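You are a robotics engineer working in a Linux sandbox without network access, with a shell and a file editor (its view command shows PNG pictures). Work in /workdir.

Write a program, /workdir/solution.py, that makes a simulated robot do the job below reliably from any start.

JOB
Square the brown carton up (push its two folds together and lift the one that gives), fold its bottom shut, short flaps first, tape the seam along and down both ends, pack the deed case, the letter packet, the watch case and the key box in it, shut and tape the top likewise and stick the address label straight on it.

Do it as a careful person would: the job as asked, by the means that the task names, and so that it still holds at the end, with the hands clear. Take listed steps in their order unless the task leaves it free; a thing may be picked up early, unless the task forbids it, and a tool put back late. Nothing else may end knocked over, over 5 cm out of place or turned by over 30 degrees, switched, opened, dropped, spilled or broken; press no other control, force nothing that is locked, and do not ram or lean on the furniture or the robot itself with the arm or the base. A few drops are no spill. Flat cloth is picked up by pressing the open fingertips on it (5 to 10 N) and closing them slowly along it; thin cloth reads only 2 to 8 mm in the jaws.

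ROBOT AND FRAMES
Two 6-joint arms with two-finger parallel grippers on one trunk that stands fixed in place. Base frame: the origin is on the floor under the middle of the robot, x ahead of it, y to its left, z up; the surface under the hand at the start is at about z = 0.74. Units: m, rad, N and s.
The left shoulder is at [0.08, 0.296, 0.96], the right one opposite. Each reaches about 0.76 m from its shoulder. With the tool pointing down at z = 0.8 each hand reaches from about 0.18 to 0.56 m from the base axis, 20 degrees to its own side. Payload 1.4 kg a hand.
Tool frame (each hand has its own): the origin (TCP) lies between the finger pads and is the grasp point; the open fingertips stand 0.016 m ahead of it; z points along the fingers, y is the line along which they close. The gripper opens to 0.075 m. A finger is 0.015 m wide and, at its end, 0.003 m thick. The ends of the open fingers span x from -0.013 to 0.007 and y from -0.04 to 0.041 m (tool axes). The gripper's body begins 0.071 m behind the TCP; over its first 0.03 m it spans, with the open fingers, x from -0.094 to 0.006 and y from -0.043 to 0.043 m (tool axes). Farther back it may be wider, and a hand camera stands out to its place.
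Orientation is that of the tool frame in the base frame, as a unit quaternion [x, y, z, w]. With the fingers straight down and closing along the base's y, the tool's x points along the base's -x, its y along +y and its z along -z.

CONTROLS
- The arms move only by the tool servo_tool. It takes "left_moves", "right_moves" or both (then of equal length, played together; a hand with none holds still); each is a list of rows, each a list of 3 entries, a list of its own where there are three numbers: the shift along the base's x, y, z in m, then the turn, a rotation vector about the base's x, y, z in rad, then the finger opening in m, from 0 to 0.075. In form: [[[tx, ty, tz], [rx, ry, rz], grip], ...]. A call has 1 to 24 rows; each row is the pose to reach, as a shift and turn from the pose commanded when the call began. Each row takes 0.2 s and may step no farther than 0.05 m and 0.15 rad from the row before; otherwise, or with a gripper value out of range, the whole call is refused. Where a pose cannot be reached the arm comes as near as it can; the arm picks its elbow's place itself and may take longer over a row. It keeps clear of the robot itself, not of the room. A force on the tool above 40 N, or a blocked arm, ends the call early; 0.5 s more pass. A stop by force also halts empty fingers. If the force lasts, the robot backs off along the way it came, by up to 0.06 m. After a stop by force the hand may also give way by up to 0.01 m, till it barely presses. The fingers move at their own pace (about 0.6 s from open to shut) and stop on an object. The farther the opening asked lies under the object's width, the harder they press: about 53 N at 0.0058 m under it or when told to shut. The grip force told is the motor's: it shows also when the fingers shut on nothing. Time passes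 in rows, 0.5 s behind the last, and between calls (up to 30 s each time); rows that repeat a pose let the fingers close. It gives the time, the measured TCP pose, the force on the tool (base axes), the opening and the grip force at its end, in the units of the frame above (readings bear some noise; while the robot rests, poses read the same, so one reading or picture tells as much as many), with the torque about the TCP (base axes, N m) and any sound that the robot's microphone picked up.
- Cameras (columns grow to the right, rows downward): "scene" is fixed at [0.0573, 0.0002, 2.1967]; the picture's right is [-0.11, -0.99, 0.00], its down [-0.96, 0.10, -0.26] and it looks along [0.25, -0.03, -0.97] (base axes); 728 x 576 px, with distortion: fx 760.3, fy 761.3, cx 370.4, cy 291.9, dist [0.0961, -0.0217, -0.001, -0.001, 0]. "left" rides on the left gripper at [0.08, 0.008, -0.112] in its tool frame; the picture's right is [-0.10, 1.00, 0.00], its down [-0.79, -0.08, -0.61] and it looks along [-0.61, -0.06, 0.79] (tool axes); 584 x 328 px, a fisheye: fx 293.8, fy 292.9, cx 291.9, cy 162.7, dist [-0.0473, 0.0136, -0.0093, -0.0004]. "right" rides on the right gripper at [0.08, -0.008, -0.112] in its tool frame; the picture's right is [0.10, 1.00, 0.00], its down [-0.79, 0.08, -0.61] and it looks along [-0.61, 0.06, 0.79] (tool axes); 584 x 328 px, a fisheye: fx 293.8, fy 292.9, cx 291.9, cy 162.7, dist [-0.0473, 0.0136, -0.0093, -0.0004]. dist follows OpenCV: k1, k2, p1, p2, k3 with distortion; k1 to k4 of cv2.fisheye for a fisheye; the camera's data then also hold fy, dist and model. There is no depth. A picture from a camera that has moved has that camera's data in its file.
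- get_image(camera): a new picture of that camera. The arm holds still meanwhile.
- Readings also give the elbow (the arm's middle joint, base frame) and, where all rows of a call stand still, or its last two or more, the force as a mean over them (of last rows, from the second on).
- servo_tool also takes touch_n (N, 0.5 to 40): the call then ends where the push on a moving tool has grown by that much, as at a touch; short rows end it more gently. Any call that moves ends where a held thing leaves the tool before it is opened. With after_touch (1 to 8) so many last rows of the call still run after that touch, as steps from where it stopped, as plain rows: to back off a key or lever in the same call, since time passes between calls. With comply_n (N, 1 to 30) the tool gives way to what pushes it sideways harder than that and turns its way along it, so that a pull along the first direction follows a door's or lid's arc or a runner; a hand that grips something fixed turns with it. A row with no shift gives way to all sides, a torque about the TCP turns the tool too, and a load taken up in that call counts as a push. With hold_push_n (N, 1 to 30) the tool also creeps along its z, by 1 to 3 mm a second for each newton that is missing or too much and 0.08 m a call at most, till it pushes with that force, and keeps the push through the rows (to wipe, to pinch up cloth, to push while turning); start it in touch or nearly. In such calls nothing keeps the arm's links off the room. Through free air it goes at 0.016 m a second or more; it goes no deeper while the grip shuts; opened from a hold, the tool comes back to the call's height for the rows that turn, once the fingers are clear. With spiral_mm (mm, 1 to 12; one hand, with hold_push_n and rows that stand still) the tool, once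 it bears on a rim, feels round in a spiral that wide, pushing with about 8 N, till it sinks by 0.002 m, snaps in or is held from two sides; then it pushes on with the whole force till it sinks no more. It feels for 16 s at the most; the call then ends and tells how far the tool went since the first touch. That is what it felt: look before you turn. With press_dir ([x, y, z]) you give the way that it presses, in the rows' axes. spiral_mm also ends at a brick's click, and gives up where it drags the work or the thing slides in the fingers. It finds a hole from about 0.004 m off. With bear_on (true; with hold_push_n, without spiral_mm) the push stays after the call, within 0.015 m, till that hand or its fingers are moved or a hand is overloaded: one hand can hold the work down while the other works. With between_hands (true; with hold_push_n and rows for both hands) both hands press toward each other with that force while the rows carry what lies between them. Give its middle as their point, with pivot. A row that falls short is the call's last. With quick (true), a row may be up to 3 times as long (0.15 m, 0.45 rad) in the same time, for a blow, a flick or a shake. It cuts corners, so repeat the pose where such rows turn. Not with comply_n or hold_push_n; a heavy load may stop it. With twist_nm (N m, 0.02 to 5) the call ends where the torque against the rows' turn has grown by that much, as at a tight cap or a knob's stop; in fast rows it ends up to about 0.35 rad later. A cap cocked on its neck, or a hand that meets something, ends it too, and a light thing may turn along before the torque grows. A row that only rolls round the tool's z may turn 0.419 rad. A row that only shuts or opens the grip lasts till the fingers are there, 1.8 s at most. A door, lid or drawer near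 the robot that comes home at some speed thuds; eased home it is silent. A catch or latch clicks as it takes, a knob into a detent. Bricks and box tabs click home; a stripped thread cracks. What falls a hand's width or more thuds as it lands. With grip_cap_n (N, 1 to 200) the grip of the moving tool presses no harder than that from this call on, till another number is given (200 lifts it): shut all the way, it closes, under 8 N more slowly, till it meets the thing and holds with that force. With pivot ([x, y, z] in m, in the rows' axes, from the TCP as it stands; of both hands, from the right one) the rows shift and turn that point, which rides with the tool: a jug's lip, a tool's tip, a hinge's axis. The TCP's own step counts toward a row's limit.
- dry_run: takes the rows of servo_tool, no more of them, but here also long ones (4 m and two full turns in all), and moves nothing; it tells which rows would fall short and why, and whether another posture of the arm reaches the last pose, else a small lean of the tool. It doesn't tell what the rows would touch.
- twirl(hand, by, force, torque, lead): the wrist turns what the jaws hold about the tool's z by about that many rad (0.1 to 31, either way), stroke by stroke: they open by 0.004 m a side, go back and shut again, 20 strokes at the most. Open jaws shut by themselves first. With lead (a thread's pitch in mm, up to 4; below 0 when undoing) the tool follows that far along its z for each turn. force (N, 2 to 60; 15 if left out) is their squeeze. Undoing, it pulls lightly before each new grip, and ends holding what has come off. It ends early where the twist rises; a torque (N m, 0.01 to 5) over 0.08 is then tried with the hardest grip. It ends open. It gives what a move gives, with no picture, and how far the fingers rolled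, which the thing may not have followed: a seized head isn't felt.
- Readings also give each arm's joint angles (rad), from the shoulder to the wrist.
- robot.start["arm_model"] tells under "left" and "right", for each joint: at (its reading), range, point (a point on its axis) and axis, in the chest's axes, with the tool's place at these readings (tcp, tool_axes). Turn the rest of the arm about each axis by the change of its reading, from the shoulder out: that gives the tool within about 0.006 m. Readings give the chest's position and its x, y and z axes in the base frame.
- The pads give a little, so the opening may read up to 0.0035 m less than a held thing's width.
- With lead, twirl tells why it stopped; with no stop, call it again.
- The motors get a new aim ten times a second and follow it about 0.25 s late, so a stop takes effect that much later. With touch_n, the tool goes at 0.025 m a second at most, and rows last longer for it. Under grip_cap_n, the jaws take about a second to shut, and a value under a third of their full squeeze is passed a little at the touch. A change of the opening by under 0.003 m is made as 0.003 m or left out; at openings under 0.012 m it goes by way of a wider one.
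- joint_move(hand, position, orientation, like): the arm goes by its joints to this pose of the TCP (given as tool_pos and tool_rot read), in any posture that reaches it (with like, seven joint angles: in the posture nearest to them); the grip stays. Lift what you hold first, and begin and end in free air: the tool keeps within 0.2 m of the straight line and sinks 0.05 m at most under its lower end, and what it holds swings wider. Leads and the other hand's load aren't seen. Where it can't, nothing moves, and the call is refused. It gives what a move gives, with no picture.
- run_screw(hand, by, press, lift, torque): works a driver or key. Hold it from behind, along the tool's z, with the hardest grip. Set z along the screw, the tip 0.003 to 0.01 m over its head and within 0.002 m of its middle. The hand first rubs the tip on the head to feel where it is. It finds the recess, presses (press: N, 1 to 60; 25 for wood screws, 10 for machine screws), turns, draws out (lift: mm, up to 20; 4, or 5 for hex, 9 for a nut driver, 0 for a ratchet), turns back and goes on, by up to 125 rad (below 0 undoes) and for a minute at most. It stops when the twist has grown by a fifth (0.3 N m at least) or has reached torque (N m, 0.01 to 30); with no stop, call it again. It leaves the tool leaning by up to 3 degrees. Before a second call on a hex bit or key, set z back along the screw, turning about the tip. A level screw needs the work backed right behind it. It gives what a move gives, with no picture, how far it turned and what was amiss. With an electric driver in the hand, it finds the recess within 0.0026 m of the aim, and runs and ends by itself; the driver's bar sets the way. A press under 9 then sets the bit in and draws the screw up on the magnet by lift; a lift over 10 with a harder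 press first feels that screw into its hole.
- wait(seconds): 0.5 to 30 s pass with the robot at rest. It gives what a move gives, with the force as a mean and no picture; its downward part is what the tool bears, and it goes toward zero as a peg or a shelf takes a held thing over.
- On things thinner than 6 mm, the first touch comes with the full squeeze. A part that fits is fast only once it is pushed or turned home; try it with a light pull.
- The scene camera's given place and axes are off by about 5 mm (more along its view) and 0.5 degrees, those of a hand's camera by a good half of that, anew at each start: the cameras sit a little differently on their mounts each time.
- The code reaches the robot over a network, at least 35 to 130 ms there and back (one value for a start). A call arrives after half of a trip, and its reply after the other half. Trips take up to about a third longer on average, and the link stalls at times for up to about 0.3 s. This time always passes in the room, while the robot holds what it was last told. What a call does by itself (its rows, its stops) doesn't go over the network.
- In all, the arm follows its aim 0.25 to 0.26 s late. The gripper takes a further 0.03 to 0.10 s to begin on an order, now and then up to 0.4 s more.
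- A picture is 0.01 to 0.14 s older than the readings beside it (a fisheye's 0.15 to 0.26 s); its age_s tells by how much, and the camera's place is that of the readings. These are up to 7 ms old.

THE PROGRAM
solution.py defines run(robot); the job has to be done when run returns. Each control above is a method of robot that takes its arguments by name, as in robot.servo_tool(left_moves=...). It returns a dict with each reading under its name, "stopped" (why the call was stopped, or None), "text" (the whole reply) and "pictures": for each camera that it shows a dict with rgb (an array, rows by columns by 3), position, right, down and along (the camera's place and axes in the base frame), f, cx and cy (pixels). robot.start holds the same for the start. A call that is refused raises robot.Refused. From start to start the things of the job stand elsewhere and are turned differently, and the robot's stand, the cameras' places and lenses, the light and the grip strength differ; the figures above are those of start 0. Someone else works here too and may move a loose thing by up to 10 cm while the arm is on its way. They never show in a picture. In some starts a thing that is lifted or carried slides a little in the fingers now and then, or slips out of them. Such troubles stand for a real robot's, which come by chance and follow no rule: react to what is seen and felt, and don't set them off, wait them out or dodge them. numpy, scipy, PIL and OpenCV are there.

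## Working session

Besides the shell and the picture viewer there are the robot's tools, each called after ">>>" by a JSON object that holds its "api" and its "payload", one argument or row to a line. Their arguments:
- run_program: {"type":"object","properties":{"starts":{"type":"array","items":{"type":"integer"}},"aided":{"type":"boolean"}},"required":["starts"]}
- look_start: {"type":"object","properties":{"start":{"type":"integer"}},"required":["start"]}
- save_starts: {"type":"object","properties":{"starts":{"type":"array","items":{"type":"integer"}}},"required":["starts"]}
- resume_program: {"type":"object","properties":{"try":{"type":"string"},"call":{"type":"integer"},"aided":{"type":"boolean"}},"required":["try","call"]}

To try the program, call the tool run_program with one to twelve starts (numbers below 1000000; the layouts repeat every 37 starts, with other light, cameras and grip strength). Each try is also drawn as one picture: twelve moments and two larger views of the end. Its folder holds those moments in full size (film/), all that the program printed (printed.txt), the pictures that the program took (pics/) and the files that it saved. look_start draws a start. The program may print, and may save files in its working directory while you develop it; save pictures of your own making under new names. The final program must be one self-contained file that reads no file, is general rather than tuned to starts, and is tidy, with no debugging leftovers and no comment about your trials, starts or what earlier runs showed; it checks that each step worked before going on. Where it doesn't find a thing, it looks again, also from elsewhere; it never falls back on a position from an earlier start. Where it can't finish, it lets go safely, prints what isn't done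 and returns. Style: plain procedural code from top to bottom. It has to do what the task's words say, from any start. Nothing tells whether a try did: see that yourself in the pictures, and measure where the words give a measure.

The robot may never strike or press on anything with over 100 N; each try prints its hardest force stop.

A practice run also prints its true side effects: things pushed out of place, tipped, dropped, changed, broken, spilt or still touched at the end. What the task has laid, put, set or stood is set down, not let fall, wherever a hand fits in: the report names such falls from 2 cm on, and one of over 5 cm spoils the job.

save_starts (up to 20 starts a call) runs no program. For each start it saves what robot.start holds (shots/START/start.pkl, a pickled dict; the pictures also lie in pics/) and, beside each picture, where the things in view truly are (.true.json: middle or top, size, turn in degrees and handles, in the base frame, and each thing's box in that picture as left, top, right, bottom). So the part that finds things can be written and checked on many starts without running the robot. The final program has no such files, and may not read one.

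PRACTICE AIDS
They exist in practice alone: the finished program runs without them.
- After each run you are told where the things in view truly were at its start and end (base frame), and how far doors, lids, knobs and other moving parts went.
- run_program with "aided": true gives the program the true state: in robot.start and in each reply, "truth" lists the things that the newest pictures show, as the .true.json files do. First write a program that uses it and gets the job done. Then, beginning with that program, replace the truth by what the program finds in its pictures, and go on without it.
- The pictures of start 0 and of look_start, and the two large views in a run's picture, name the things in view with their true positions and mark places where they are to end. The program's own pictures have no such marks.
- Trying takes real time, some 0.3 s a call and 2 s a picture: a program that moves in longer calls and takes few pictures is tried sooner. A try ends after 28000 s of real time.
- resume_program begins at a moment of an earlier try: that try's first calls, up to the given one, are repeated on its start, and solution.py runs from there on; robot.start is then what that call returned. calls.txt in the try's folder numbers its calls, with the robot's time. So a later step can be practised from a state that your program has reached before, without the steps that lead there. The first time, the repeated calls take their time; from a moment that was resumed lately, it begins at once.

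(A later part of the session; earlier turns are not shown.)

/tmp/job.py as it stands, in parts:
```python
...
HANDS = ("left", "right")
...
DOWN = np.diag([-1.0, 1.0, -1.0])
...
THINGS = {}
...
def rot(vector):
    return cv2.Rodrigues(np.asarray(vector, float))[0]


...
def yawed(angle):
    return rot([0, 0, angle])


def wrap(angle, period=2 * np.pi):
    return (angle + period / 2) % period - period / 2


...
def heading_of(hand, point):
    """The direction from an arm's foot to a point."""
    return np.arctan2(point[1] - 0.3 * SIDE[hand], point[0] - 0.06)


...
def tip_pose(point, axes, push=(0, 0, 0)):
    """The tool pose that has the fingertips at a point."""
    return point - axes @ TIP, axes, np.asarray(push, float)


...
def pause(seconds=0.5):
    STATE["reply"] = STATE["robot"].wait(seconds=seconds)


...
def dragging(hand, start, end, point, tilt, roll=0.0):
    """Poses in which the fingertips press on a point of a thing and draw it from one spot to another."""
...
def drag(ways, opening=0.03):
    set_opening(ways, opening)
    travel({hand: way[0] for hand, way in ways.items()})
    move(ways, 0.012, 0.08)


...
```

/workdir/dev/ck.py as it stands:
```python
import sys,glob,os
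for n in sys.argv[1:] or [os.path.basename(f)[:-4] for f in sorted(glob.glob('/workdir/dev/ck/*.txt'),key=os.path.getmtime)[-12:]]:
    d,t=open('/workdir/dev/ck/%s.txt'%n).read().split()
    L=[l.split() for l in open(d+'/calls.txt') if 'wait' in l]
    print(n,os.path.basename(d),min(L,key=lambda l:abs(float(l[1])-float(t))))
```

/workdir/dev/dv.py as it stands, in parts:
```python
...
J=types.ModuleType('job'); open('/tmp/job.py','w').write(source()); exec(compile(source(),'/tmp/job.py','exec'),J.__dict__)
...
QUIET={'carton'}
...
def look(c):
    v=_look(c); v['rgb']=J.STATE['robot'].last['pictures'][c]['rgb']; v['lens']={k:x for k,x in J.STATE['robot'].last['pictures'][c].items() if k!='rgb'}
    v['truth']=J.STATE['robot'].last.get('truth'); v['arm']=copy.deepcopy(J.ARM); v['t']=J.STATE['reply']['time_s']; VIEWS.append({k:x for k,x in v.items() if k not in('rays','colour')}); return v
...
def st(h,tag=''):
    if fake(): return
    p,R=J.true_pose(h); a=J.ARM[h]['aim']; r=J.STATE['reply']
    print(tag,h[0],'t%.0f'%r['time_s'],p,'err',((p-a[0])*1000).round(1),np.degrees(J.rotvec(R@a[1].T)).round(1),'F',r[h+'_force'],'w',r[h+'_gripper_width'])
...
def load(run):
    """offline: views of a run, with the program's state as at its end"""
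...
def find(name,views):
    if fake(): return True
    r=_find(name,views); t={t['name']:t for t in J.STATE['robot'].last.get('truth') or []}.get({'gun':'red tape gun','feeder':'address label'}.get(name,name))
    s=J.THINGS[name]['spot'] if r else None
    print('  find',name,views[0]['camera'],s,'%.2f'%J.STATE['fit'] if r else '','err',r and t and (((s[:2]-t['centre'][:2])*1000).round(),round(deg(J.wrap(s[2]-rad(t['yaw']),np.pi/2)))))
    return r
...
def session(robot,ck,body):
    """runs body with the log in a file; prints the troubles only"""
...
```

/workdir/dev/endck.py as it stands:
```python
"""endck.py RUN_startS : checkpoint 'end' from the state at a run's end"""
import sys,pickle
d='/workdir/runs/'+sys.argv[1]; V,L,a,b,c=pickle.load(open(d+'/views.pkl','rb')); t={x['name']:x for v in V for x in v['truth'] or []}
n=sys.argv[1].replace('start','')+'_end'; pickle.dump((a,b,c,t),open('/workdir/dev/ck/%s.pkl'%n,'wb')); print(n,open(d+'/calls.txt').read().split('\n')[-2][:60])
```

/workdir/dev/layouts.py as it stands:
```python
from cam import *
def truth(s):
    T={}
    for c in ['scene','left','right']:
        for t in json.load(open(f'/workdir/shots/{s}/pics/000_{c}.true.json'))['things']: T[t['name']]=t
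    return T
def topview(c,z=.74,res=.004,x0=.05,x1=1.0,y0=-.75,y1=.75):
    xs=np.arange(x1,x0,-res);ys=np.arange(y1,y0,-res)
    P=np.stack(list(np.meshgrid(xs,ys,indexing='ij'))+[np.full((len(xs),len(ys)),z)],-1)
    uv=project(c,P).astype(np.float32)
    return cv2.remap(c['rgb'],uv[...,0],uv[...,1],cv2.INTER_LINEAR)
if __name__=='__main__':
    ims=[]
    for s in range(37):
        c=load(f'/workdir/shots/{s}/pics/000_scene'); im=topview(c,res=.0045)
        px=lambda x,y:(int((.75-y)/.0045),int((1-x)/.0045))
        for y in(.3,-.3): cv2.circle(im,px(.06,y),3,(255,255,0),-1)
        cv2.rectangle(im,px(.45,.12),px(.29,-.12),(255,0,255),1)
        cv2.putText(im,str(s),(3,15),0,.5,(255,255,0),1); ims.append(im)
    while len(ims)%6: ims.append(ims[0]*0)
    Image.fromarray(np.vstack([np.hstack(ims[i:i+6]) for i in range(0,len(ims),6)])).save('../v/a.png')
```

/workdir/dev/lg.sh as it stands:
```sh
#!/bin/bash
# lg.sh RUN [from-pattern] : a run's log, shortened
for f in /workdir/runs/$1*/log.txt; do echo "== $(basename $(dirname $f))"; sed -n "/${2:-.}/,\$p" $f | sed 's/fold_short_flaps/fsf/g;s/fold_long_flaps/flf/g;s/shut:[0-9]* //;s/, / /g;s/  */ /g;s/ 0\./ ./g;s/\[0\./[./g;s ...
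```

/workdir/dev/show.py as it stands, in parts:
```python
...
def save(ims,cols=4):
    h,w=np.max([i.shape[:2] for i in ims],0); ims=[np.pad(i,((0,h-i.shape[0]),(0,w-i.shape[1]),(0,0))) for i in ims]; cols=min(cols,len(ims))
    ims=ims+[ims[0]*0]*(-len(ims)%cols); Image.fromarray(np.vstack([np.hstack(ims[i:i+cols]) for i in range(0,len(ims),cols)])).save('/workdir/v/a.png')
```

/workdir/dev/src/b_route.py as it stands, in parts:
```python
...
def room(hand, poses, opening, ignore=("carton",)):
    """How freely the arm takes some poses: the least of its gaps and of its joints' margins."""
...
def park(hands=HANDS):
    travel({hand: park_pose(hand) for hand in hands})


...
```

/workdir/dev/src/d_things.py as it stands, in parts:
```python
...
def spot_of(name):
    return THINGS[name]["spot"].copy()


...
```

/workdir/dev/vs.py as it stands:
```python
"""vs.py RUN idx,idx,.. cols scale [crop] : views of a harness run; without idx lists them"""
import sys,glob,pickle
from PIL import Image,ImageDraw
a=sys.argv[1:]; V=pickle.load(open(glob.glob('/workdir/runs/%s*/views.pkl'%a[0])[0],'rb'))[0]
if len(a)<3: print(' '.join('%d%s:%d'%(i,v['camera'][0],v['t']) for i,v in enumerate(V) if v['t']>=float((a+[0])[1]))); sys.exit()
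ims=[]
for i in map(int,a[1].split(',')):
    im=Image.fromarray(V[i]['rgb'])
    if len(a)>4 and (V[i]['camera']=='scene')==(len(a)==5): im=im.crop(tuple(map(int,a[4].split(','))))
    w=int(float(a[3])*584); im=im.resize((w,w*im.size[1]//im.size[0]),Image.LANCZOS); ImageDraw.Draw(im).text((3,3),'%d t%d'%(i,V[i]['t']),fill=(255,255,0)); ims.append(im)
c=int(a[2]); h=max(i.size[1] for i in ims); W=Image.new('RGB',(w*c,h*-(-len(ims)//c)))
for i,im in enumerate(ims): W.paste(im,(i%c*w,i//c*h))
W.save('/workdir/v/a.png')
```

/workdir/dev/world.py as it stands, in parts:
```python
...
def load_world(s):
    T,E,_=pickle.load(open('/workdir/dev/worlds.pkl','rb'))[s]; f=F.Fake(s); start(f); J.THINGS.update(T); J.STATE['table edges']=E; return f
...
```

>>> {"api": "run_program", "payload": {
  "starts": [131,132,133,134,135,136],
  "aided": true
}}

```text
start 131: the program ran to its end; ended at 1024 s after 617 calls; force stops 0; side effects: none; picture: runs/144_start131/film.png
truly, at the start (base frame, m): brown carton middle [0.38, 0.051, 0.742], turned -73.0 degrees; deed case middle [0.393, -0.473, 0.758], turned 140.0 degrees; brown carton inside top [0.337, 0.039, 0.823], turned -73.0 degrees; letter packet middle [0.306, 0.37, 0.752], turned 0.0 degrees; watch case middle [0.467, 0.493, 0.756], turned 173.0 degrees; key box middle [0.289, 0.282, 0.753], turned -2.0 degrees; address label middle [0.566, 0.326, 0.815], turned -125.0 degrees; brown carton front bottom flap middle [0.292, 0.025, 0.742], turned to 0.0 degrees (shut 90.0, open 0.0); brown carton left bottom flap middle [0.285, 0.065, 0.748], turned to 0.0 degrees (shut 90.0, open 0.0); brown carton left wall middle [0.369, 0.09, 0.748], turned to 2.0 degrees (shut 90.0, open 0.0);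 brown carton back bottom flap middle [0.338, -0.128, 0.751], turned to 0.0 degrees (shut 90.0, open 0.0); brown carton back wall middle [0.426, -0.102, 0.751], turned to 178.0 degrees (shut 90.0, open 0.0); label feeder middle [0.588, 0.311, 0.777], turned -125.0 degrees; brown carton left top flap middle [0.452, 0.115, 0.748], turned to 0.0 degrees (shut 90.0, open 0.0); brown carton front top flap middle [0.468, 0.077, 0.742], turned to 0.0 degrees (shut 90.0, open 0.0); brown carton back top flap middle [0.513, -0.076, 0.751], turned to 0.0 degrees (shut 90.0, open 0.0)
truly, at the end (base frame, m): brown carton middle [0.484, -0.001, 0.792], turned -90.0 degrees; address label middle [0.437, -0.004, 0.845], turned -180.0 degrees
truly, parts that move: brown carton front bottom flap turns from 90 (shut) to 0 (open) degrees: 0 at the start, -1.5 to 90.3 on the way, 90 at the end; brown carton left bottom flap turns from 90 (shut) to 0 (open) degrees: 0 at the start, -11.4 to 97 on the way, 89.7 at the end; brown carton left wall turns from 90 (shut) to 0 (open) degrees: 2 at the start, 2 to 93.2 on the way, 88.3 at the end; brown carton back bottom flap turns from 90 (shut) to 0 (open) degrees: 0 at the start, -2.9 to 90.3 on the way, 90 at the end; brown carton back wall turns from 90 (shut) to 0 (open) degrees: 178 at the start, 86.8 to 178 on the way, 91.7 at the end; brown carton left top flap turns from 90 (shut) to 0 (open) degrees: 0 at the start, -1 to 172 on the way, 99.8 at the end; brown carton front top flap turns from 90 (shut) to 0 (open) degrees: 0 at the start, -3.8 to 90.3 on the way, 90.3 at the end; brown carton back top flap turns from 90 (shut) to 0 (open) degrees: 0 at the start, -0.5 to 90.3 on the way, 90.3 at the end
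  !! t527 pack_one a thing has slipped out of the left hand pack_one:1955 put_aside:1936 take_good:1829 send:241
# END t1024

start 132: the program ran to its end; ended at 583 s after 364 calls; force stops 0; side effects: none; picture: runs/144_start132/film.png
truly, at the start (base frame, m): deed case middle [0.409, -0.421, 0.758], turned 107.0 degrees; brown carton inside top [0.43, 0.14, 0.823], turned -90.0 degrees; letter packet middle [0.392, 0.378, 0.752], turned -87.0 degrees; watch case middle [0.486, 0.521, 0.756], turned -169.0 degrees; key box middle [0.476, 0.309, 0.753], turned 27.0 degrees; address label middle [0.59, 0.38, 0.815], turned -90.0 degrees; brown carton back bottom flap middle [0.384, -0.02, 0.751], turned to 0.0 degrees (shut 90.0, open 0.0); brown carton left bottom flap middle [0.387, 0.18, 0.748], turned to 0.0 degrees (shut 90.0, open 0.0); brown carton front bottom flap middle [0.384, 0.14, 0.742], turned to 0.0 degrees (shut 90.0, open 0.0); brown carton back wall middle [0.475, -0.02, 0.751], turned to 178.0 degrees (shut 90.0, open 0.0); brown carton left wall middle [0.475, 0.18, 0.748], turned to 2.0 degrees (shut 90.0, open 0.0); brown carton back top flap middle [0.566, -0.02, 0.751], turned to 0.0 degrees (shut 90.0, open 0.0); brown carton left top flap middle [0.562, 0.18, 0.748], turned to 0.0 degrees (shut 90.0, open 0.0); red tape gun middle [0.504, -0.248, 0.769], turned 5.0 degrees; brown carton front top flap middle [0.566, 0.14, 0.742], turned to 0.0 degrees (shut 90.0, open 0.0); label feeder middle [0.616, 0.38, 0.777], turned -90.0 degrees
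truly, at the end (base frame, m): brown carton middle [0.306, 0.0, 0.792], turned 90.0 degrees; deed case middle [0.409, -0.421, 0.758], turned 107.0 degrees; brown carton inside top [0.387, 0.0, 0.748], turned 90.0 degrees; letter packet middle [0.392, 0.378, 0.752], turned -87.0 degrees; watch case middle [0.486, 0.521, 0.756], turned -169.0 degrees; key box middle [0.476, 0.312, 0.753], turned 24.0 degrees; address label middle [0.59, 0.38, 0.815], turned -90.0 degrees; red tape gun middle [0.525, -0.449, 0.769], turned 59.0 degrees; brown carton left top flap middle [0.387, -0.12, 0.88], turned to -0.9 degrees (shut 90.0, open 0.0); brown carton left wall middle [0.387, -0.119, 0.792], turned to 87.9 degrees (shut 90.0, open 0.0); brown carton left bottom flap middle [0.386, -0.079, 0.746], turned to 90.0 degrees (shut 90.0, open 0.0); brown carton front top flap middle [0.306, 0.0, 0.884], turned to 1.0 degrees (shut 90.0, open 0.0); brown carton back top flap middle [0.469, 0.005, 0.884], turned to -0.0 degrees (shut 90.0, open 0.0); brown carton back wall middle [0.469, 0.005, 0.792], turned to 92.1 degrees (shut 90.0, open 0.0); brown carton front bottom flap middle [0.346, 0.0, 0.742], turned to 90.3 degrees (shut 90.0, open 0.0); brown carton back bottom flap middle [0.429, 0.005, 0.742], turned to 90.3 degrees (shut 90.0, open 0.0)
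truly, parts that move: brown carton back bottom flap turns from 90 (shut) to 0 (open) degrees: 0 at the start, -3 to 90.4 on the way, 90.3 at the end; brown carton left bottom flap turns from 90 (shut) to 0 (open) degrees: 0 at the start, -11 to 98.4 on the way, 90 at the end; brown carton front bottom flap turns from 90 (shut) to 0 (open) degrees: 0 at the start, -0.6 to 90.3 on the way, 90.3 at the end; brown carton back wall turns from 90 (shut) to 0 (open) degrees: 178 at the start, 87.7 to 178 on the way, 92.1 at the end; brown carton left wall turns from 90 (shut) to 0 (open) degrees: 2 at the start, 2 to 92.3 on the way, 87.9 at the end; brown carton back top flap turns from 90 (shut) to 0 (open) degrees: 0 at the start, -0.3 to 2.9 on the way, -0 at the end; brown carton left top flap turns from 90 (shut) to 0 (open) degrees: 0 at the start, -1 to 0 on the way, -0.9 at the end; brown carton front top flap turns from 90 (shut) to 0 (open) degrees: 0 at the start, -4.5 to 3 on the way, 1 at the end
  !! t533 pack_one the deed case has been moved pack_one:1961 take_good:1819 expect:954
  !! t546 pack_one the deed case has been moved pack_one:1961 take_good:1819 expect:954
  !! t558 pack_one the deed case has been moved pack_one:1961 take_good:1819 expect:954
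  !! t570 pack_one the deed case has been moved pack_one:1961 take_good:1819 expect:954
  !! t583 pack_one the deed case has been moved pack_one:1961 take_good:1819 expect:954
FAILED t583 Trouble('the deed case has been moved') body:5 steps:242 pack:1972 pack_one:1961 take_good:1819 expect:954

start 133: the program ran to its end; ended at 235 s after 148 calls; force stops 0; side effects: cp carton left bottom is still touched; picture: runs/144_start133/film.png
truly, at the start (base frame, m): brown carton middle [0.352, 0.22, 0.742], turned -75.0 degrees; deed case middle [0.419, -0.409, 0.758], turned -120.0 degrees; brown carton inside top [0.309, 0.209, 0.823], turned -75.0 degrees; letter packet middle [0.258, 0.456, 0.752], turned -100.0 degrees; watch case middle [0.403, 0.448, 0.756], turned 68.0 degrees; key box middle [0.563, 0.284, 0.753], turned 96.0 degrees; address label middle [0.506, 0.457, 0.815], turned -98.0 degrees; brown carton back bottom flap middle [0.306, 0.042, 0.751], turned to 0.0 degrees (shut 90.0, open 0.0); brown carton back wall middle [0.394, 0.066, 0.751], turned to 178.0 degrees (shut 90.0, open 0.0); brown carton front bottom flap middle [0.264, 0.196, 0.742], turned to 0.0 degrees (shut 90.0, open 0.0); brown carton left bottom flap middle [0.257, 0.236, 0.748], turned to 0.0 degrees (shut 90.0, open 0.0); brown carton back top flap middle [0.483, 0.091, 0.751], turned to 0.0 degrees (shut 90.0, open 0.0); brown carton left wall middle [0.341, 0.259, 0.748], turned to 2.0 degrees (shut 90.0, open 0.0); red tape gun middle [0.392, -0.187, 0.769], turned -7.0 degrees; brown carton front top flap middle [0.44, 0.245, 0.742], turned to 0.0 degrees (shut 90.0, open 0.0); brown carton left top flap middle [0.425, 0.282, 0.748], turned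 to 0.0 degrees (shut 90.0, open 0.0)
truly, at the end (base frame, m): brown carton middle [0.326, -0.001, 0.871], turned -86.0 degrees; deed case middle [0.419, -0.409, 0.758], turned -120.0 degrees; brown carton inside top [0.408, 0.004, 0.916], turned -86.0 degrees; letter packet middle [0.258, 0.456, 0.752], turned -100.0 degrees; watch case middle [0.403, 0.448, 0.756], turned 68.0 degrees; key box middle [0.565, 0.29, 0.753], turned 95.0 degrees; address label middle [0.506, 0.457, 0.815], turned -98.0 degrees; brown carton left bottom flap middle [0.4, 0.122, 0.959], turned to 0.7 degrees (shut 90.0, open 0.0); brown carton right bottom flap middle [0.415, -0.083, 0.904], turned to 110.1 degrees (shut 90.0, open 0.0); brown carton left wall middle [0.4, 0.122, 0.872], turned to 87.4 degrees (shut 90.0, open 0.0); brown carton right wall middle [0.416, -0.121, 0.872], turned to 87.4 degrees (shut 90.0, open 0.0); brown carton back bottom flap middle [0.489, 0.003, 0.963], turned to 0.9 degrees (shut 90.0, open 0.0); brown carton front bottom flap middle [0.326, -0.001, 0.963], turned to 0.1 degrees (shut 90.0, open 0.0); brown carton back wall middle [0.49, 0.003, 0.872], turned to 92.6 degrees (shut 90.0, open 0.0); brown carton right top flap middle [0.416, -0.121, 0.784], turned to 0.3 degrees (shut 90.0, open 0.0); brown carton left top flap middle [0.4, 0.123, 0.784], turned to -1.1 degrees (shut 90.0, open 0.0)
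truly, parts that move: brown carton back bottom flap turns from 90 (shut) to 0 (open) degrees: 0 at the start, -3.1 to 2.7 on the way, 0.9 at the end; brown carton back wall turns from 90 (shut) to 0 (open) degrees: 178 at the start, 87.2 to 178 on the way, 92.6 at the end; brown carton front bottom flap turns from 90 (shut) to 0 (open) degrees: 0 at the start, -0.1 to 0.3 on the way, 0.1 at the end; brown carton left bottom flap turns from 90 (shut) to 0 (open) degrees: 0 at the start, -11 to 4.2 on the way, 0.7 at the end; brown carton back top flap turns from 90 (shut) to 0 (open) degrees: 0 at the start, 0 to 1.3 on the way, 1.3 at the end; brown carton left wall turns from 90 (shut) to 0 (open) degrees: 2 at the start, 2 to 92.8 on the way, 87.4 at the end; brown carton front top flap turns from 90 (shut) to 0 (open) degrees: 0 at the start, 0 to 1.5 on the way, 1.3 at the end; brown carton left top flap turns from 90 (shut) to 0 (open) degrees: 0 at the start, -1.1 to 0 on the way, -1.1 at the end
FAILED t235 Trouble('a flap is not between the fingers') body:5 steps:242 shut:1417 fold_short_flaps:1346 pinch:1382

start 134: the program ran to its end; ended at 1085 s after 612 calls; force stops 0; side effects: none; picture: runs/144_start134/film.png
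truly, at the start (base frame, m): deed case middle [0.626, -0.471, 0.758], turned -47.0 degrees; brown carton inside top [0.523, 0.144, 0.823], turned -121.0 degrees; letter packet middle [0.43, 0.447, 0.752], turned 48.0 degrees; watch case middle [0.55, 0.527, 0.756], turned -94.0 degrees; key box middle [0.585, 0.343, 0.753], turned 161.0 degrees; address label middle [0.71, 0.368, 0.815], turned -75.0 degrees; brown carton right bottom flap middle [0.382, -0.004, 0.745], turned to -0.0 degrees (shut 90.0, open 0.0); brown carton back bottom flap middle [0.4, 0.032, 0.751], turned to 0.0 degrees (shut 90.0, open 0.0); brown carton left bottom flap middle [0.508, 0.201, 0.748], turned to 0.0 degrees (shut 90.0, open 0.0); brown carton back wall middle [0.478, -0.016, 0.751], turned to 178.0 degrees (shut 90.0, open 0.0); brown carton front bottom flap middle [0.483, 0.168, 0.742], turned to 0.0 degrees (shut 90.0, open 0.0); brown carton back top flap middle [0.556, -0.063, 0.751], turned to 0.0 degrees (shut 90.0, open 0.0); brown carton left wall middle [0.582, 0.155, 0.748], turned to 2.0 degrees (shut 90.0, open 0.0); label feeder middle [0.735, 0.375, 0.777], turned -75.0 degrees; brown carton left top flap middle [0.657, 0.109, 0.748], turned to 0.0 degrees (shut 90.0, open 0.0); brown carton front top flap middle [0.639, 0.073, 0.742], turned to 0.0 degrees (shut 90.0, open 0.0)
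truly, at the end (base frame, m): brown carton middle [0.501, 0.012, 0.792], turned -89.0 degrees; address label middle [0.442, 0.009, 0.845], turned -178.0 degrees
truly, parts that move: brown carton right bottom flap turns from 90 (shut) to 0 (open) degrees: -0 at the start, -0.1 to 172 on the way, 89.7 at the end; brown carton back bottom flap turns from 90 (shut) to 0 (open) degrees: 0 at the start, -2.7 to 90.4 on the way, 90 at the end; brown carton left bottom flap turns from 90 (shut) to 0 (open) degrees: 0 at the start, -11 to 98.2 on the way, 89.7 at the end; brown carton back wall turns from 90 (shut) to 0 (open) degrees: 178 at the start, 87.7 to 178 on the way, 92 at the end; brown carton front bottom flap turns from 90 (shut) to 0 (open) degrees: 0 at the start, -0.5 to 90.3 on the way, 90 at the end; brown carton back top flap turns from 90 (shut) to 0 (open) degrees: 0 at the start, -1.7 to 90.3 on the way, 90.2 at the end; brown carton left wall turns from 90 (shut) to 0 (open) degrees: 2 at the start, 2 to 92.3 on the way, 88 at the end; brown carton left top flap turns from 90 (shut) to 0 (open) degrees: 0 at the start, -0.9 to 172 on the way, 100.4 at the end
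# END t1085

start 135: the program ran to its end; ended at 1031 s after 590 calls; force stops 0; side effects: none; picture: runs/144_start135/film.png
truly, at the start (base frame, m): deed case middle [0.454, -0.451, 0.758], turned 127.0 degrees; brown carton inside top [0.44, 0.207, 0.823], turned -104.0 degrees; letter packet middle [0.363, 0.404, 0.752], turned -144.0 degrees; watch case middle [0.483, 0.403, 0.756], turned -161.0 degrees; key box middle [0.668, 0.125, 0.753], turned -179.0 degrees; address label middle [0.674, 0.346, 0.815], turned -69.0 degrees; brown carton left bottom flap middle [0.408, 0.256, 0.748], turned to 0.0 degrees (shut 90.0, open 0.0); brown carton front bottom flap middle [0.395, 0.218, 0.742], turned to 0.0 degrees (shut 90.0, open 0.0); brown carton back bottom flap middle [0.356, 0.063, 0.751], turned to 0.0 degrees (shut 90.0, open 0.0); brown carton left wall middle [0.493, 0.235, 0.748], turned to 2.0 degrees (shut 90.0, open 0.0); brown carton back wall middle [0.445, 0.041, 0.751], turned to 178.0 degrees (shut 90.0, open 0.0); brown carton left top flap middle [0.578, 0.214, 0.748], turned to 0.0 degrees (shut 90.0, open 0.0); brown carton front top flap middle [0.572, 0.174, 0.742], turned to 0.0 degrees (shut 90.0, open 0.0); brown carton back top flap middle [0.533, 0.019, 0.751], turned to 0.0 degrees (shut 90.0, open 0.0); label feeder middle [0.698, 0.356, 0.777], turned -69.0 degrees; red tape gun middle [0.534, -0.254, 0.769], turned -16.0 degrees
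truly, at the end (base frame, m): brown carton middle [0.493, 0.003, 0.792], turned -90.0 degrees; address label middle [0.448, 0.006, 0.845], turned -179.0 degrees
truly, parts that move: brown carton left bottom flap turns from 90 (shut) to 0 (open) degrees: 0 at the start, -10.4 to 96.4 on the way, 89.7 at the end; brown carton front bottom flap turns from 90 (shut) to 0 (open) degrees: 0 at the start, -0.5 to 90.3 on the way, 90 at the end; brown carton back bottom flap turns from 90 (shut) to 0 (open) degrees: 0 at the start, -2.9 to 90.4 on the way, 90 at the end; brown carton left wall turns from 90 (shut) to 0 (open) degrees: 2 at the start, 2 to 92.7 on the way, 88.2 at the end; brown carton back wall turns from 90 (shut) to 0 (open) degrees: 178 at the start, 87.3 to 178 on the way, 91.8 at the end; brown carton left top flap turns from 90 (shut) to 0 (open) degrees: 0 at the start, -1 to 172 on the way, 99.8 at the end; brown carton front top flap turns from 90 (shut) to 0 (open) degrees: 0 at the start, -5.9 to 90.3 on the way, 90.3 at the end; brown carton back top flap turns from 90 (shut) to 0 (open) degrees: 0 at the start, -1.1 to 90.3 on the way, 90.2 at the end
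# END t1031

start 136: the program ran to its end; ended at 664 s after 423 calls; force stops 0; side effects: none; picture: runs/144_start136/film.png
truly, at the start (base frame, m): brown carton middle [0.491, 0.038, 0.742], turned -88.0 degrees; deed case middle [0.61, -0.494, 0.758], turned 108.0 degrees; brown carton inside top [0.446, 0.036, 0.823], turned -88.0 degrees; letter packet middle [0.445, 0.342, 0.752], turned 67.0 degrees; watch case middle [0.652, 0.45, 0.756], turned 148.0 degrees; key box middle [0.713, -0.055, 0.753], turned -74.0 degrees; address label middle [0.656, 0.273, 0.815], turned -100.0 degrees; brown carton right bottom flap middle [0.41, -0.165, 0.745], turned to -0.0 degrees (shut 90.0, open 0.0); brown carton back bottom flap middle [0.405, -0.125, 0.751], turned to 0.0 degrees (shut 90.0, open 0.0); red tape gun middle [0.606, -0.308, 0.769], turned 5.0 degrees; brown carton back wall middle [0.496, -0.122, 0.751], turned to 178.0 degrees (shut 90.0, open 0.0)
truly, at the end (base frame, m): brown carton middle [0.332, 0.002, 0.792], turned 90.0 degrees; deed case middle [0.45, 0.037, 0.765], turned -89.0 degrees; letter packet middle [0.385, -0.003, 0.759], turned -88.0 degrees; watch case middle [0.386, 0.003, 0.788], turned 92.0 degrees; key box middle [0.713, -0.055, 0.753], turned -74.0 degrees; address label middle [0.656, 0.273, 0.815], turned -100.0 degrees; brown carton front top flap middle [0.333, 0.002, 0.884], turned to 0.6 degrees (shut 90.0, open 0.0); brown carton back top flap middle [0.496, 0.008, 0.884], turned to 0.4 degrees (shut 90.0, open 0.0); brown carton right top flap middle [0.414, 0.127, 0.88], turned to -1.1 degrees (shut 90.0, open 0.0); brown carton back wall middle [0.496, 0.008, 0.792], turned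 to 92.2 degrees (shut 90.0, open 0.0); brown carton right wall middle [0.414, 0.127, 0.792], turned to 87.8 degrees (shut 90.0, open 0.0); brown carton front bottom flap middle [0.373, 0.002, 0.742], turned to 90.2 degrees (shut 90.0, open 0.0); brown carton left bottom flap middle [0.413, -0.077, 0.746], turned to 90.0 degrees (shut 90.0, open 0.0); brown carton back bottom flap middle [0.455, 0.008, 0.742], turned to 90.3 degrees (shut 90.0, open 0.0); brown carton right bottom flap middle [0.415, 0.086, 0.746], turned to 90.0 degrees (shut 90.0, open 0.0)
truly, parts that move: brown carton right bottom flap turns from 90 (shut) to 0 (open) degrees: -0 at the start, -0 to 172 on the way, 90 at the end; brown carton back bottom flap turns from 90 (shut) to 0 (open) degrees: 0 at the start, -2.7 to 90.3 on the way, 90.3 at the end; brown carton back wall turns from 90 (shut) to 0 (open) degrees: 178 at the start, 87.3 to 178 on the way, 92.2 at the end; brown carton left bottom flap turns from 90 (shut) to 0 (open) degrees: 0 at the start, -11.6 to 98.5 on the way, 90 at the end; brown carton left wall turns from 90 (shut) to 0 (open) degrees: 2 at the start, 2 to 92.7 on the way, 87.8 at the end; brown carton front bottom flap turns from 90 (shut) to 0 (open) degrees: 0 at the start, -1.5 to 90.3 on the way, 90.2 at the end; brown carton left top flap turns from 90 (shut) to 0 (open) degrees: 0 at the start, -0.9 to 0 on the way, -0.9 at the end; brown carton front top flap turns from 90 (shut) to 0 (open) degrees: 0 at the start, -3.7 to 3.6 on the way, 0.6 at the end
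  !! t645 pack_one the key box cannot be taken as it lies pack_one:1960
  !! t650 pack_one the key box cannot be taken as it lies pack_one:1960
  !! t654 pack_one the key box cannot be taken as it lies pack_one:1960
  !! t659 pack_one the key box cannot be taken as it lies pack_one:1960
  !! t663 pack_one the key box cannot be taken as it lies pack_one:1960
FAILED t663 Trouble('the key box cannot be taken as it lies') body:5 steps:242 pack:1972 pack_one:1960
```

```bash
cd /workdir && dev/lg.sh 144_start132 '# pack' 170 | head -14; dev/lg.sh 144_start133 '# square' 200 | tail -14;  dev/lg.sh 144_start136 . 170 | grep -i 'key\|# [mp]' | head -14; python dev/vs.py 144_start132 500 | cut -c1-200; tail -12 runs/144_start133/calls.txt | cut -c1-200
```

```text
== 144_start132
# pack t499
 find deed case scene [ .404 -.378 -1.275] .74 err (array([-5. 43.]) 0)
 carton t499 90 [ .398 .004 -.006] .96 [ .473 .612 6.105 200. ] true ([.387 .0 .748] 90.0) lb 90 rb 96 ft 1
 take deed case r [ .404 -.378 -1.275] [ . .2 -.007 . . ] room .019 
 find deed case right [ .41 -.426 -1.268] .87 err (array([ 1. -5.]) 0)
 !! t508 pack_one the deed case has been moved pack_one:1961 take_good:1819 expect:954
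 find deed case scene [ .41 -.383 -1.263] .78 err (array([ 1. 38.]) 1)
 carton t516 90 [ .398 .004 -.006] .96 [ .54 .525 6.547 200. ] true ([.387 .0 .748] 90.0) lb 90 fb 90 bb 90 ft 1
 take deed case r [ .41 -.383 -1.263] [ . .2 -.007 . . ] room .019 
 find deed case right [ .41 -.426 -1.27 ] .84 err (array([ 1. -5.]) 0)
 !! t521 pack_one the deed case has been moved pack_one:1961 take_good:1819 expect:954
 find deed case scene [ .411 -.385 -1.255] .79 err (array([ 2. 36.]) 1)
 carton t528 90 [ .398 .003 -.003] .96 [ .517 .597 6.491 200. ] true ([.387 .0 .748] 90.0) lb 90 fb 90 bb 90 ft 1
== 144_start133
# square_up t138
 lying t140 .035 [.357 .225 .275] true ([.352 .22 .742] -75.0)
 lying t157 .035 [.412 .091 .014] true ([.407 .088 .742] -90.0)
 carton t161 90 [.412 .09 .016] .96 [ .669 1.652 5.048 200. ] true ([.363 .088 .823] -90.0)
 carton t161 4 [.41 .094 .002] .98 [.687 .878 4.334 4.153] true ([.363 .088 .823] -90.0)
 felt l -2.4 r -1.5
 carton t178 90 [.415 .095 .004] .94 [ .721 .497 5.782 200. ] true ([.363 .09 .823] -90.0)
 carton t199 44 [ .394 -.025 .563] .97 [ 1.389 1.099 10.003 9.33 ] true ([.38 .037 .916] -57.0)
 carton t203 90 [ .391 -.023 .548] .83 [ .828 .829 4.933 200. ] true ([.38 .037 .916] -57.0) lt -1
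# bottom t210
 flap right 6.0 N
FAILED t235 Trouble('a flap is not between the fingers') body:5 steps:242 fsf:1346 pinch:1382
end C [.326 -.001 .871] yaw -86.0 tilt 90 | I [.408 .004 .916] | bato 1 | leto -1 | lewa 87 | ribo 110 | riwa 87
 find key box scene [ .738 -.048 -1.294] 1.00 err (array([25. 7.]) 0)
 find key box scene [ .723 -.056 -1.292] 1.00 err (array([10. -1.]) 0)
# make_room t74
 find key box scene [ .723 -.056 -1.295] 1.00 err (array([10. -1.]) 0)
 draw key box [ .723 -.056 -1.295] False
 aside key box [ .723 -.056 -1.292] False
 find key box scene [ .723 -.056 -1.296] 1.00 err (array([10. -1.]) 0)
 draw key box [ .723 -.056 -1.296] False
 aside key box [ .723 -.056 -1.295] False
# pack t489
 find key box scene [ .723 -.056 -1.294] 1.00 err (array([10. -1.]) 0)
 find key box scene [ .723 -.056 -1.296] 1.00 err (array([10. -1.]) 0)
 draw key box [ .723 -.056 -1.296] False
 aside key box [ .723 -.056 -1.294] False
71r:508 72s:515 73s:515 74r:520 75s:528 76s:528 77r:533 78s:541 79s:541 80r:546 81s:553 82s:553 83r:558 84s:565 85s:565 86r:570 87s:577 88s:577 89r:582 90s:582
137 212.8 s servo_tool
138 214.2 s servo_tool
139 214.9 s servo_tool
140 216.8 s servo_tool
141 222.0 s servo_tool
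142 224.6 s wait
143 227.3 s servo_tool
144 229.1 s servo_tool
145 232.3 s servo_tool
146 233.8 s servo_tool
147 234.8 s servo_tool
148 234.9 s get_image
```

```bash
cd /workdir && python dev/vs.py 144_start132 72,74 2 1 420,100,728,340 && cp v/a.png v/b.png; n=$(python dev/vs.py 144_start133 | wc -w); python dev/vs.py 144_start133 $((n-1)) 1 1 220,120,560,380; cp v/a.png v/c.png;  n=$(python dev/vs.py 144_start136 | wc -w); python dev/vs.py 144_start136 $((n-1)) 1 1; python -c "
from PIL import Image
a,b,c=[Image.open('/workdir/v/%s.png'%n) for n in 'abc']; W=Image.new('RGB',(1168,920)); W.paste(b,(0,0)); W.paste(c,(0,460)); W.paste(a,(584,460)); W.save('/workdir/v/a.png')"; dev/lg.sh 144_start133 . 200 | head -24
```

```text
== 144_start133
# look_round t0
 lying t4 .2 [.342 .231 .259] true ([.352 .22 .742] -75.0)
 find deed case scene [ .41 -.397 1.034] 1.00 err (array([-9. 12.]) -1)
 find letter packet scene [ .253 .466 -1.758] .91 err (array([-5. 10.]) -1)
 find watch case scene [.399 .459 1.181] 1.00 err (array([-4. 11.]) 0)
 find key box scene None err False
 find gun scene [ .387 -.173 -.094] .77 err None
 find feeder scene [ .503 .466 -.142] .98 err (array([-3. 9.]) 0)
 find key box scene None err False
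 find key box scene None err False
 find key box left None err False
 find key box left None err False
 find key box left None err False
 find key box left [ .565 .293 -1.475] 1.00 err (array([2. 9.]) 0)
 lying t25 .2 [.342 .231 .259] true ([.352 .22 .742] -75.0)
 mount [-4.9 -2.5 3.3]
 mount [ .4 -.5 -1.8]
 lying t100 .2 [.353 .227 .268] true ([.352 .22 .742] -75.0)
 find deed case scene [ .422 -.405 1.037] 1.00 err (array([3. 4.]) -1)
 find letter packet scene [ .262 .459 -1.757] .91 err (array([4. 3.]) -1)
 find watch case scene [.408 .453 1.185] 1.00 err (array([5. 5.]) 0)
 find key box scene None err False
 find gun scene [ .399 -.18 -.092] .78 err None
```

View /workdir/v/a.png

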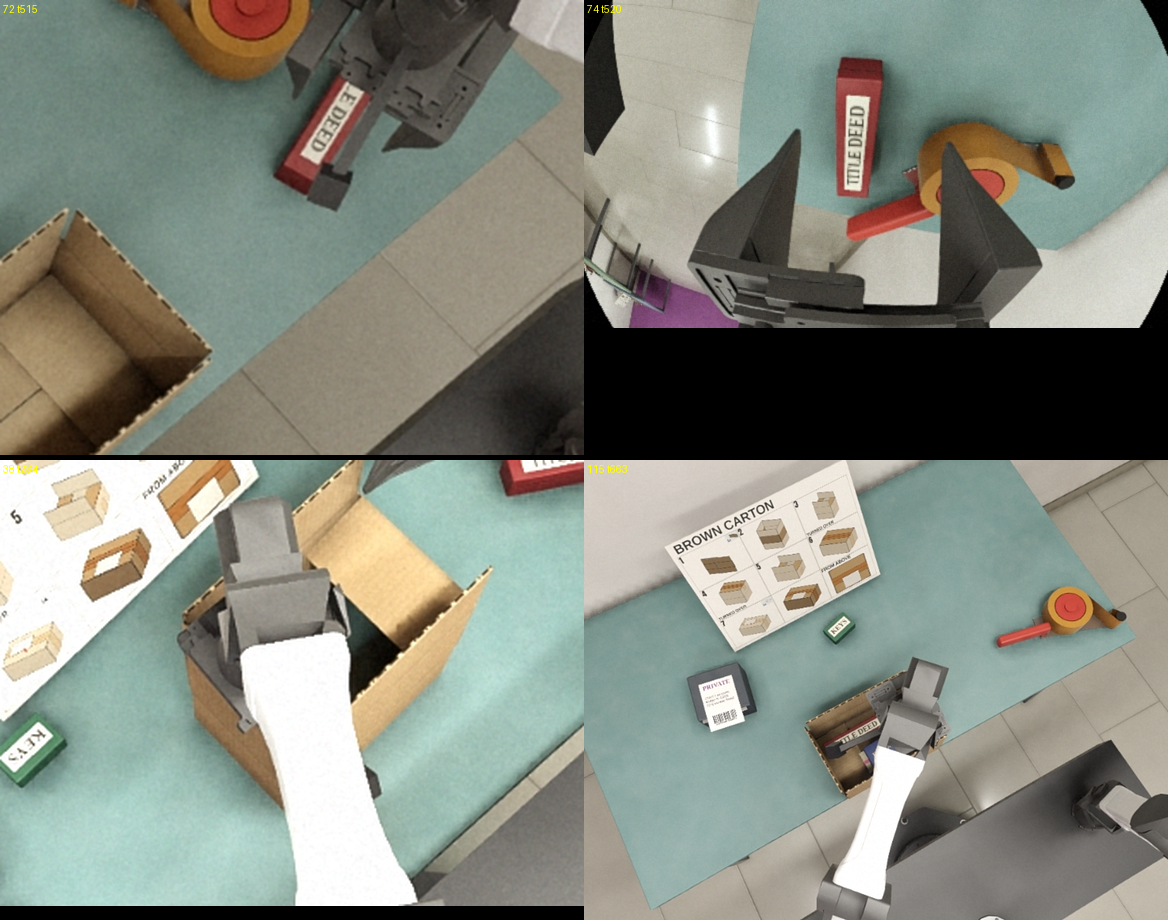

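View /workdir/runs/144_start133/film.png

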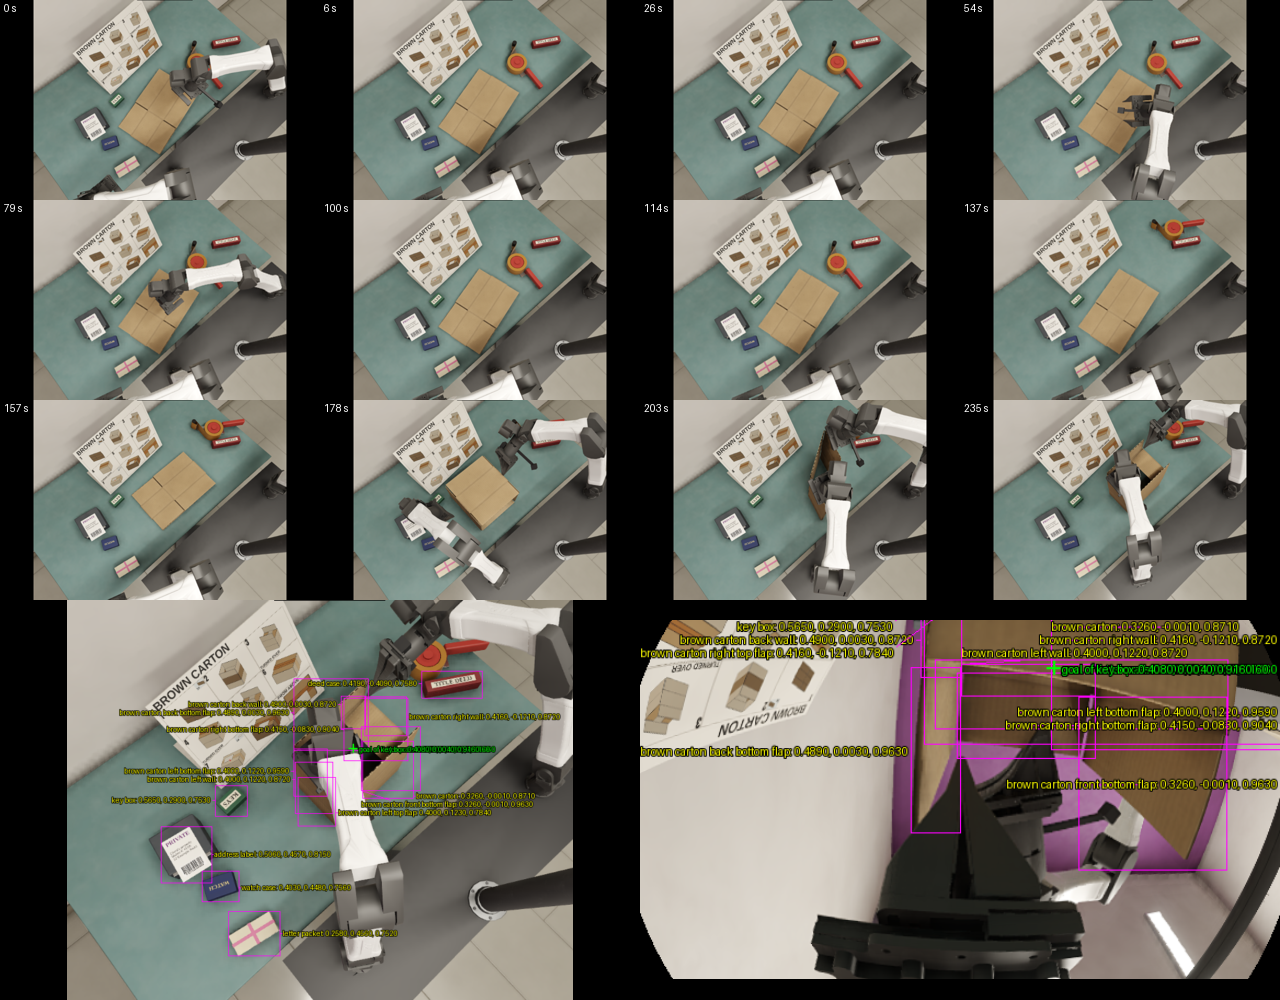

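```bash
cd /workdir && cat > /tmp/t.py <<'E'
import sys; sys.path.insert(0,'/workdir/dev')
from world import *
load_world(0); J.THINGS.clear()
for tilt in (.45,.67,.85,1.0,1.15,1.3):
    out=[]
    for roll in (0,.8,1.3,1.57,1.9,-1.3,-1.9):
        rs=[r for r in np.arange(.5,.85,.003) if J.room(R,[J.tip_pose(np.array([.06+r,-.3,z]),J.rot(-tilt*Y)@J.DOWN@J.yawed(roll)) for z in (.752,.79)],0)>.005]
        out.append(max(rs) if rs else 0)
    print(tilt,np.array(out))
W=pickle.load(open('/workdir/dev/worlds.pkl','rb'))
L=[]
for s,(T,E,_) in enumerate(W):
    for n in J.GOODS:
        p=T[n]['spot']; h=J.HANDS[int(p[1]<0)]; r=np.hypot(p[0]-.06,abs(p[1])-.3)
        if r>.62: L.append((round(r,3),s,n,round(abs(J.wrap(p[2]-J.heading_of(h,p),np.pi)),2)))
print([(float(a),b,c[0],float(d)) for a,b,c,d in sorted(L)[::-1]])
E
python /tmp/t.py; python dev/endck.py 144_start133
cat > solution.py <<'E'
import sys; sys.path.insert(0,'/workdir/dev')
from dv import *
def body():
    st(R); st(L); J.look(R); J.look(L); J.pause(2); st(R)
def run(robot): session(robot,'144_133_end',body)
E
```

```text
0.45 [0.602 0.614 0.629 0.641 0.653 0.629 0.653]
0.67 [0.656 0.668 0.68  0.689 0.701 0.68  0.701]
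0.85 [0.698 0.707 0.716 0.722 0.731 0.716 0.731]
1.0 [0.    0.731 0.737 0.743 0.749 0.737 0.749]
1.15 [0.    0.    0.752 0.755 0.    0.752 0.   ]
1.3 [0.    0.    0.761 0.    0.    0.761 0.   ]
[(0.697, 25, 'k', 1.49), (0.686, 15, 'w', 0.84), (0.686, 9, 'k', 0.87), (0.646, 14, 'k', 1.08), (0.645, 2, 'k', 1.4), (0.633, 24, 'k', 0.3), (0.63, 8, 'w', 1.26), (0.629, 3, 'k', 0.67), (0.621, 27, 'w', 0.32)]
144_133_end 148 234.9 s get_image
```

>>> {"api": "resume_program", "payload": {
  "try": "144_start133",
  "call": 147,
  "aided": true
}}

```text
start 133: the program ran to its end; ended at 238 s after 4 calls; force stops 0; side effects: cp carton left bottom is still touched; picture: runs/145_start133/film.png
truly, at the start (base frame, m): brown carton middle [0.352, 0.22, 0.742], turned -75.0 degrees; deed case middle [0.419, -0.409, 0.758], turned -120.0 degrees; brown carton inside top [0.309, 0.209, 0.823], turned -75.0 degrees; letter packet middle [0.258, 0.456, 0.752], turned -100.0 degrees; watch case middle [0.403, 0.448, 0.756], turned 68.0 degrees; key box middle [0.563, 0.284, 0.753], turned 96.0 degrees; address label middle [0.506, 0.457, 0.815], turned -98.0 degrees; brown carton back bottom flap middle [0.306, 0.042, 0.751], turned to 0.0 degrees (shut 90.0, open 0.0); brown carton back wall middle [0.394, 0.066, 0.751], turned to 178.0 degrees (shut 90.0, open 0.0); brown carton front bottom flap middle [0.264, 0.196, 0.742], turned to 0.0 degrees (shut 90.0, open 0.0); brown carton left bottom flap middle [0.257, 0.236, 0.748], turned to 0.0 degrees (shut 90.0, open 0.0); brown carton back top flap middle [0.483, 0.091, 0.751], turned to 0.0 degrees (shut 90.0, open 0.0); brown carton left wall middle [0.341, 0.259, 0.748], turned to 2.0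 degrees (shut 90.0, open 0.0); red tape gun middle [0.392, -0.187, 0.769], turned -7.0 degrees; brown carton front top flap middle [0.44, 0.245, 0.742], turned to 0.0 degrees (shut 90.0, open 0.0); brown carton left top flap middle [0.425, 0.282, 0.748], turned to 0.0 degrees (shut 90.0, open 0.0)
truly, at the end (base frame, m): brown carton middle [0.326, -0.001, 0.871], turned -86.0 degrees; deed case middle [0.419, -0.409, 0.758], turned -120.0 degrees; brown carton inside top [0.408, 0.004, 0.916], turned -86.0 degrees; letter packet middle [0.258, 0.456, 0.752], turned -100.0 degrees; watch case middle [0.403, 0.448, 0.756], turned 68.0 degrees; key box middle [0.565, 0.29, 0.753], turned 95.0 degrees; address label middle [0.506, 0.457, 0.815], turned -98.0 degrees; brown carton left bottom flap middle [0.4, 0.122, 0.959], turned to 0.7 degrees (shut 90.0, open 0.0); brown carton right bottom flap middle [0.415, -0.083, 0.904], turned to 110.0 degrees (shut 90.0, open 0.0); brown carton left wall middle [0.401, 0.122, 0.872], turned to 87.4 degrees (shut 90.0, open 0.0); brown carton right wall middle [0.416, -0.121, 0.872], turned to 87.4 degrees (shut 90.0, open 0.0); brown carton back bottom flap middle [0.489, 0.002, 0.963], turned to 0.9 degrees (shut 90.0, open 0.0); brown carton front bottom flap middle [0.326, -0.001, 0.963], turned to 0.1 degrees (shut 90.0, open 0.0); brown carton back wall middle [0.49, 0.002, 0.872], turned to 92.6 degrees (shut 90.0, open 0.0); brown carton right top flap middle [0.416, -0.121, 0.784], turned to 0.3 degrees (shut 90.0, open 0.0); brown carton left top flap middle [0.401, 0.123, 0.784], turned to -1.1 degrees (shut 90.0, open 0.0)
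truly, parts that move: brown carton back bottom flap turns from 90 (shut) to 0 (open) degrees: 0 at the start, -3.1 to 2.7 on the way, 0.9 at the end; brown carton back wall turns from 90 (shut) to 0 (open) degrees: 178 at the start, 87.2 to 178 on the way, 92.6 at the end; brown carton front bottom flap turns from 90 (shut) to 0 (open) degrees: 0 at the start, -0.1 to 0.3 on the way, 0.1 at the end; brown carton left bottom flap turns from 90 (shut) to 0 (open) degrees: 0 at the start, -11 to 4.2 on the way, 0.7 at the end; brown carton back top flap turns from 90 (shut) to 0 (open) degrees: 0 at the start, 0 to 1.5 on the way, 1.3 at the end; brown carton left wall turns from 90 (shut) to 0 (open) degrees: 2 at the start, 2 to 92.8 on the way, 87.4 at the end; brown carton front top flap turns from 90 (shut) to 0 (open) degrees: 0 at the start, 0 to 3.2 on the way, 1.1 at the end; brown carton left top flap turns from 90 (shut) to 0 (open) degrees: 0 at the start, -1.1 to 0 on the way, -1.1 at the end
# END t238
```

```bash
cd /workdir && dev/lg.sh 145; python dev/vs.py 145 0,1 2 1
```

```text
== 145_start133
 r t235 [ .487 -.111 .972] err [ .4 -1.5 -1.6] [-.5 -.1 -.1] F [.8 -.4 .5] w .0
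 l t235 [.38 .126 .983] err [-2.5 4. 1. ] [ .6 -.1 .4] F [-1.2 .1 .1] w .0026
 r t238 [ .487 -.111 .972] err [ .4 -1.5 -1.6] [-.5 -.1 -.1] F [.6 -.5 .2] w .0
# END t238
```

View /workdir/v/a.png

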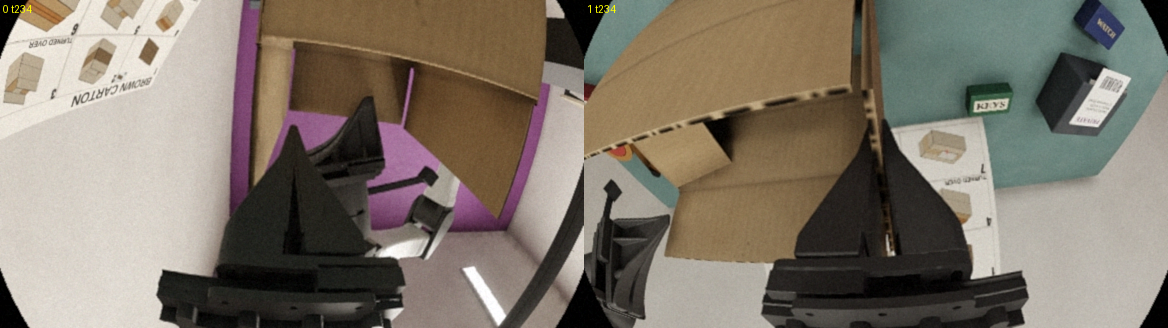

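```bash
cd /workdir && python dev/ck.py 144_136_look_round
cat > solution.py <<'E'
import sys; sys.path.insert(0,'/workdir/dev')
from dv import *
def body():
    n='key box'; QUIET.add(n)
    for tilt,roll in ((1.33,1.3),(1.15,1.3),(1.0,1.57),(.85,1.9),(.85,1.57),(.76,1.9)):
        J.park([R]); J.find(n,[J.look('scene')]); s=J.spot_of(n); e=s-.012*J.yawed(J.heading_of(R,s))@X
        w=J.dragging(R,s,e,.026*Z,tilt,roll); print('TRY',tilt,roll,'%.3f'%J.room(R,w,0,[n]),TR[n]['centre'])
        J.drag({R:w},0)
    J.park([R]); J.find(n,[J.look('scene')]); print('TRY',TR[n]['centre'])
def run(robot): session(robot,'144_136_look_round',body)
E
```

```text
144_136_look_round 144_start136 ['54', '73.5', 's', 'wait']
```

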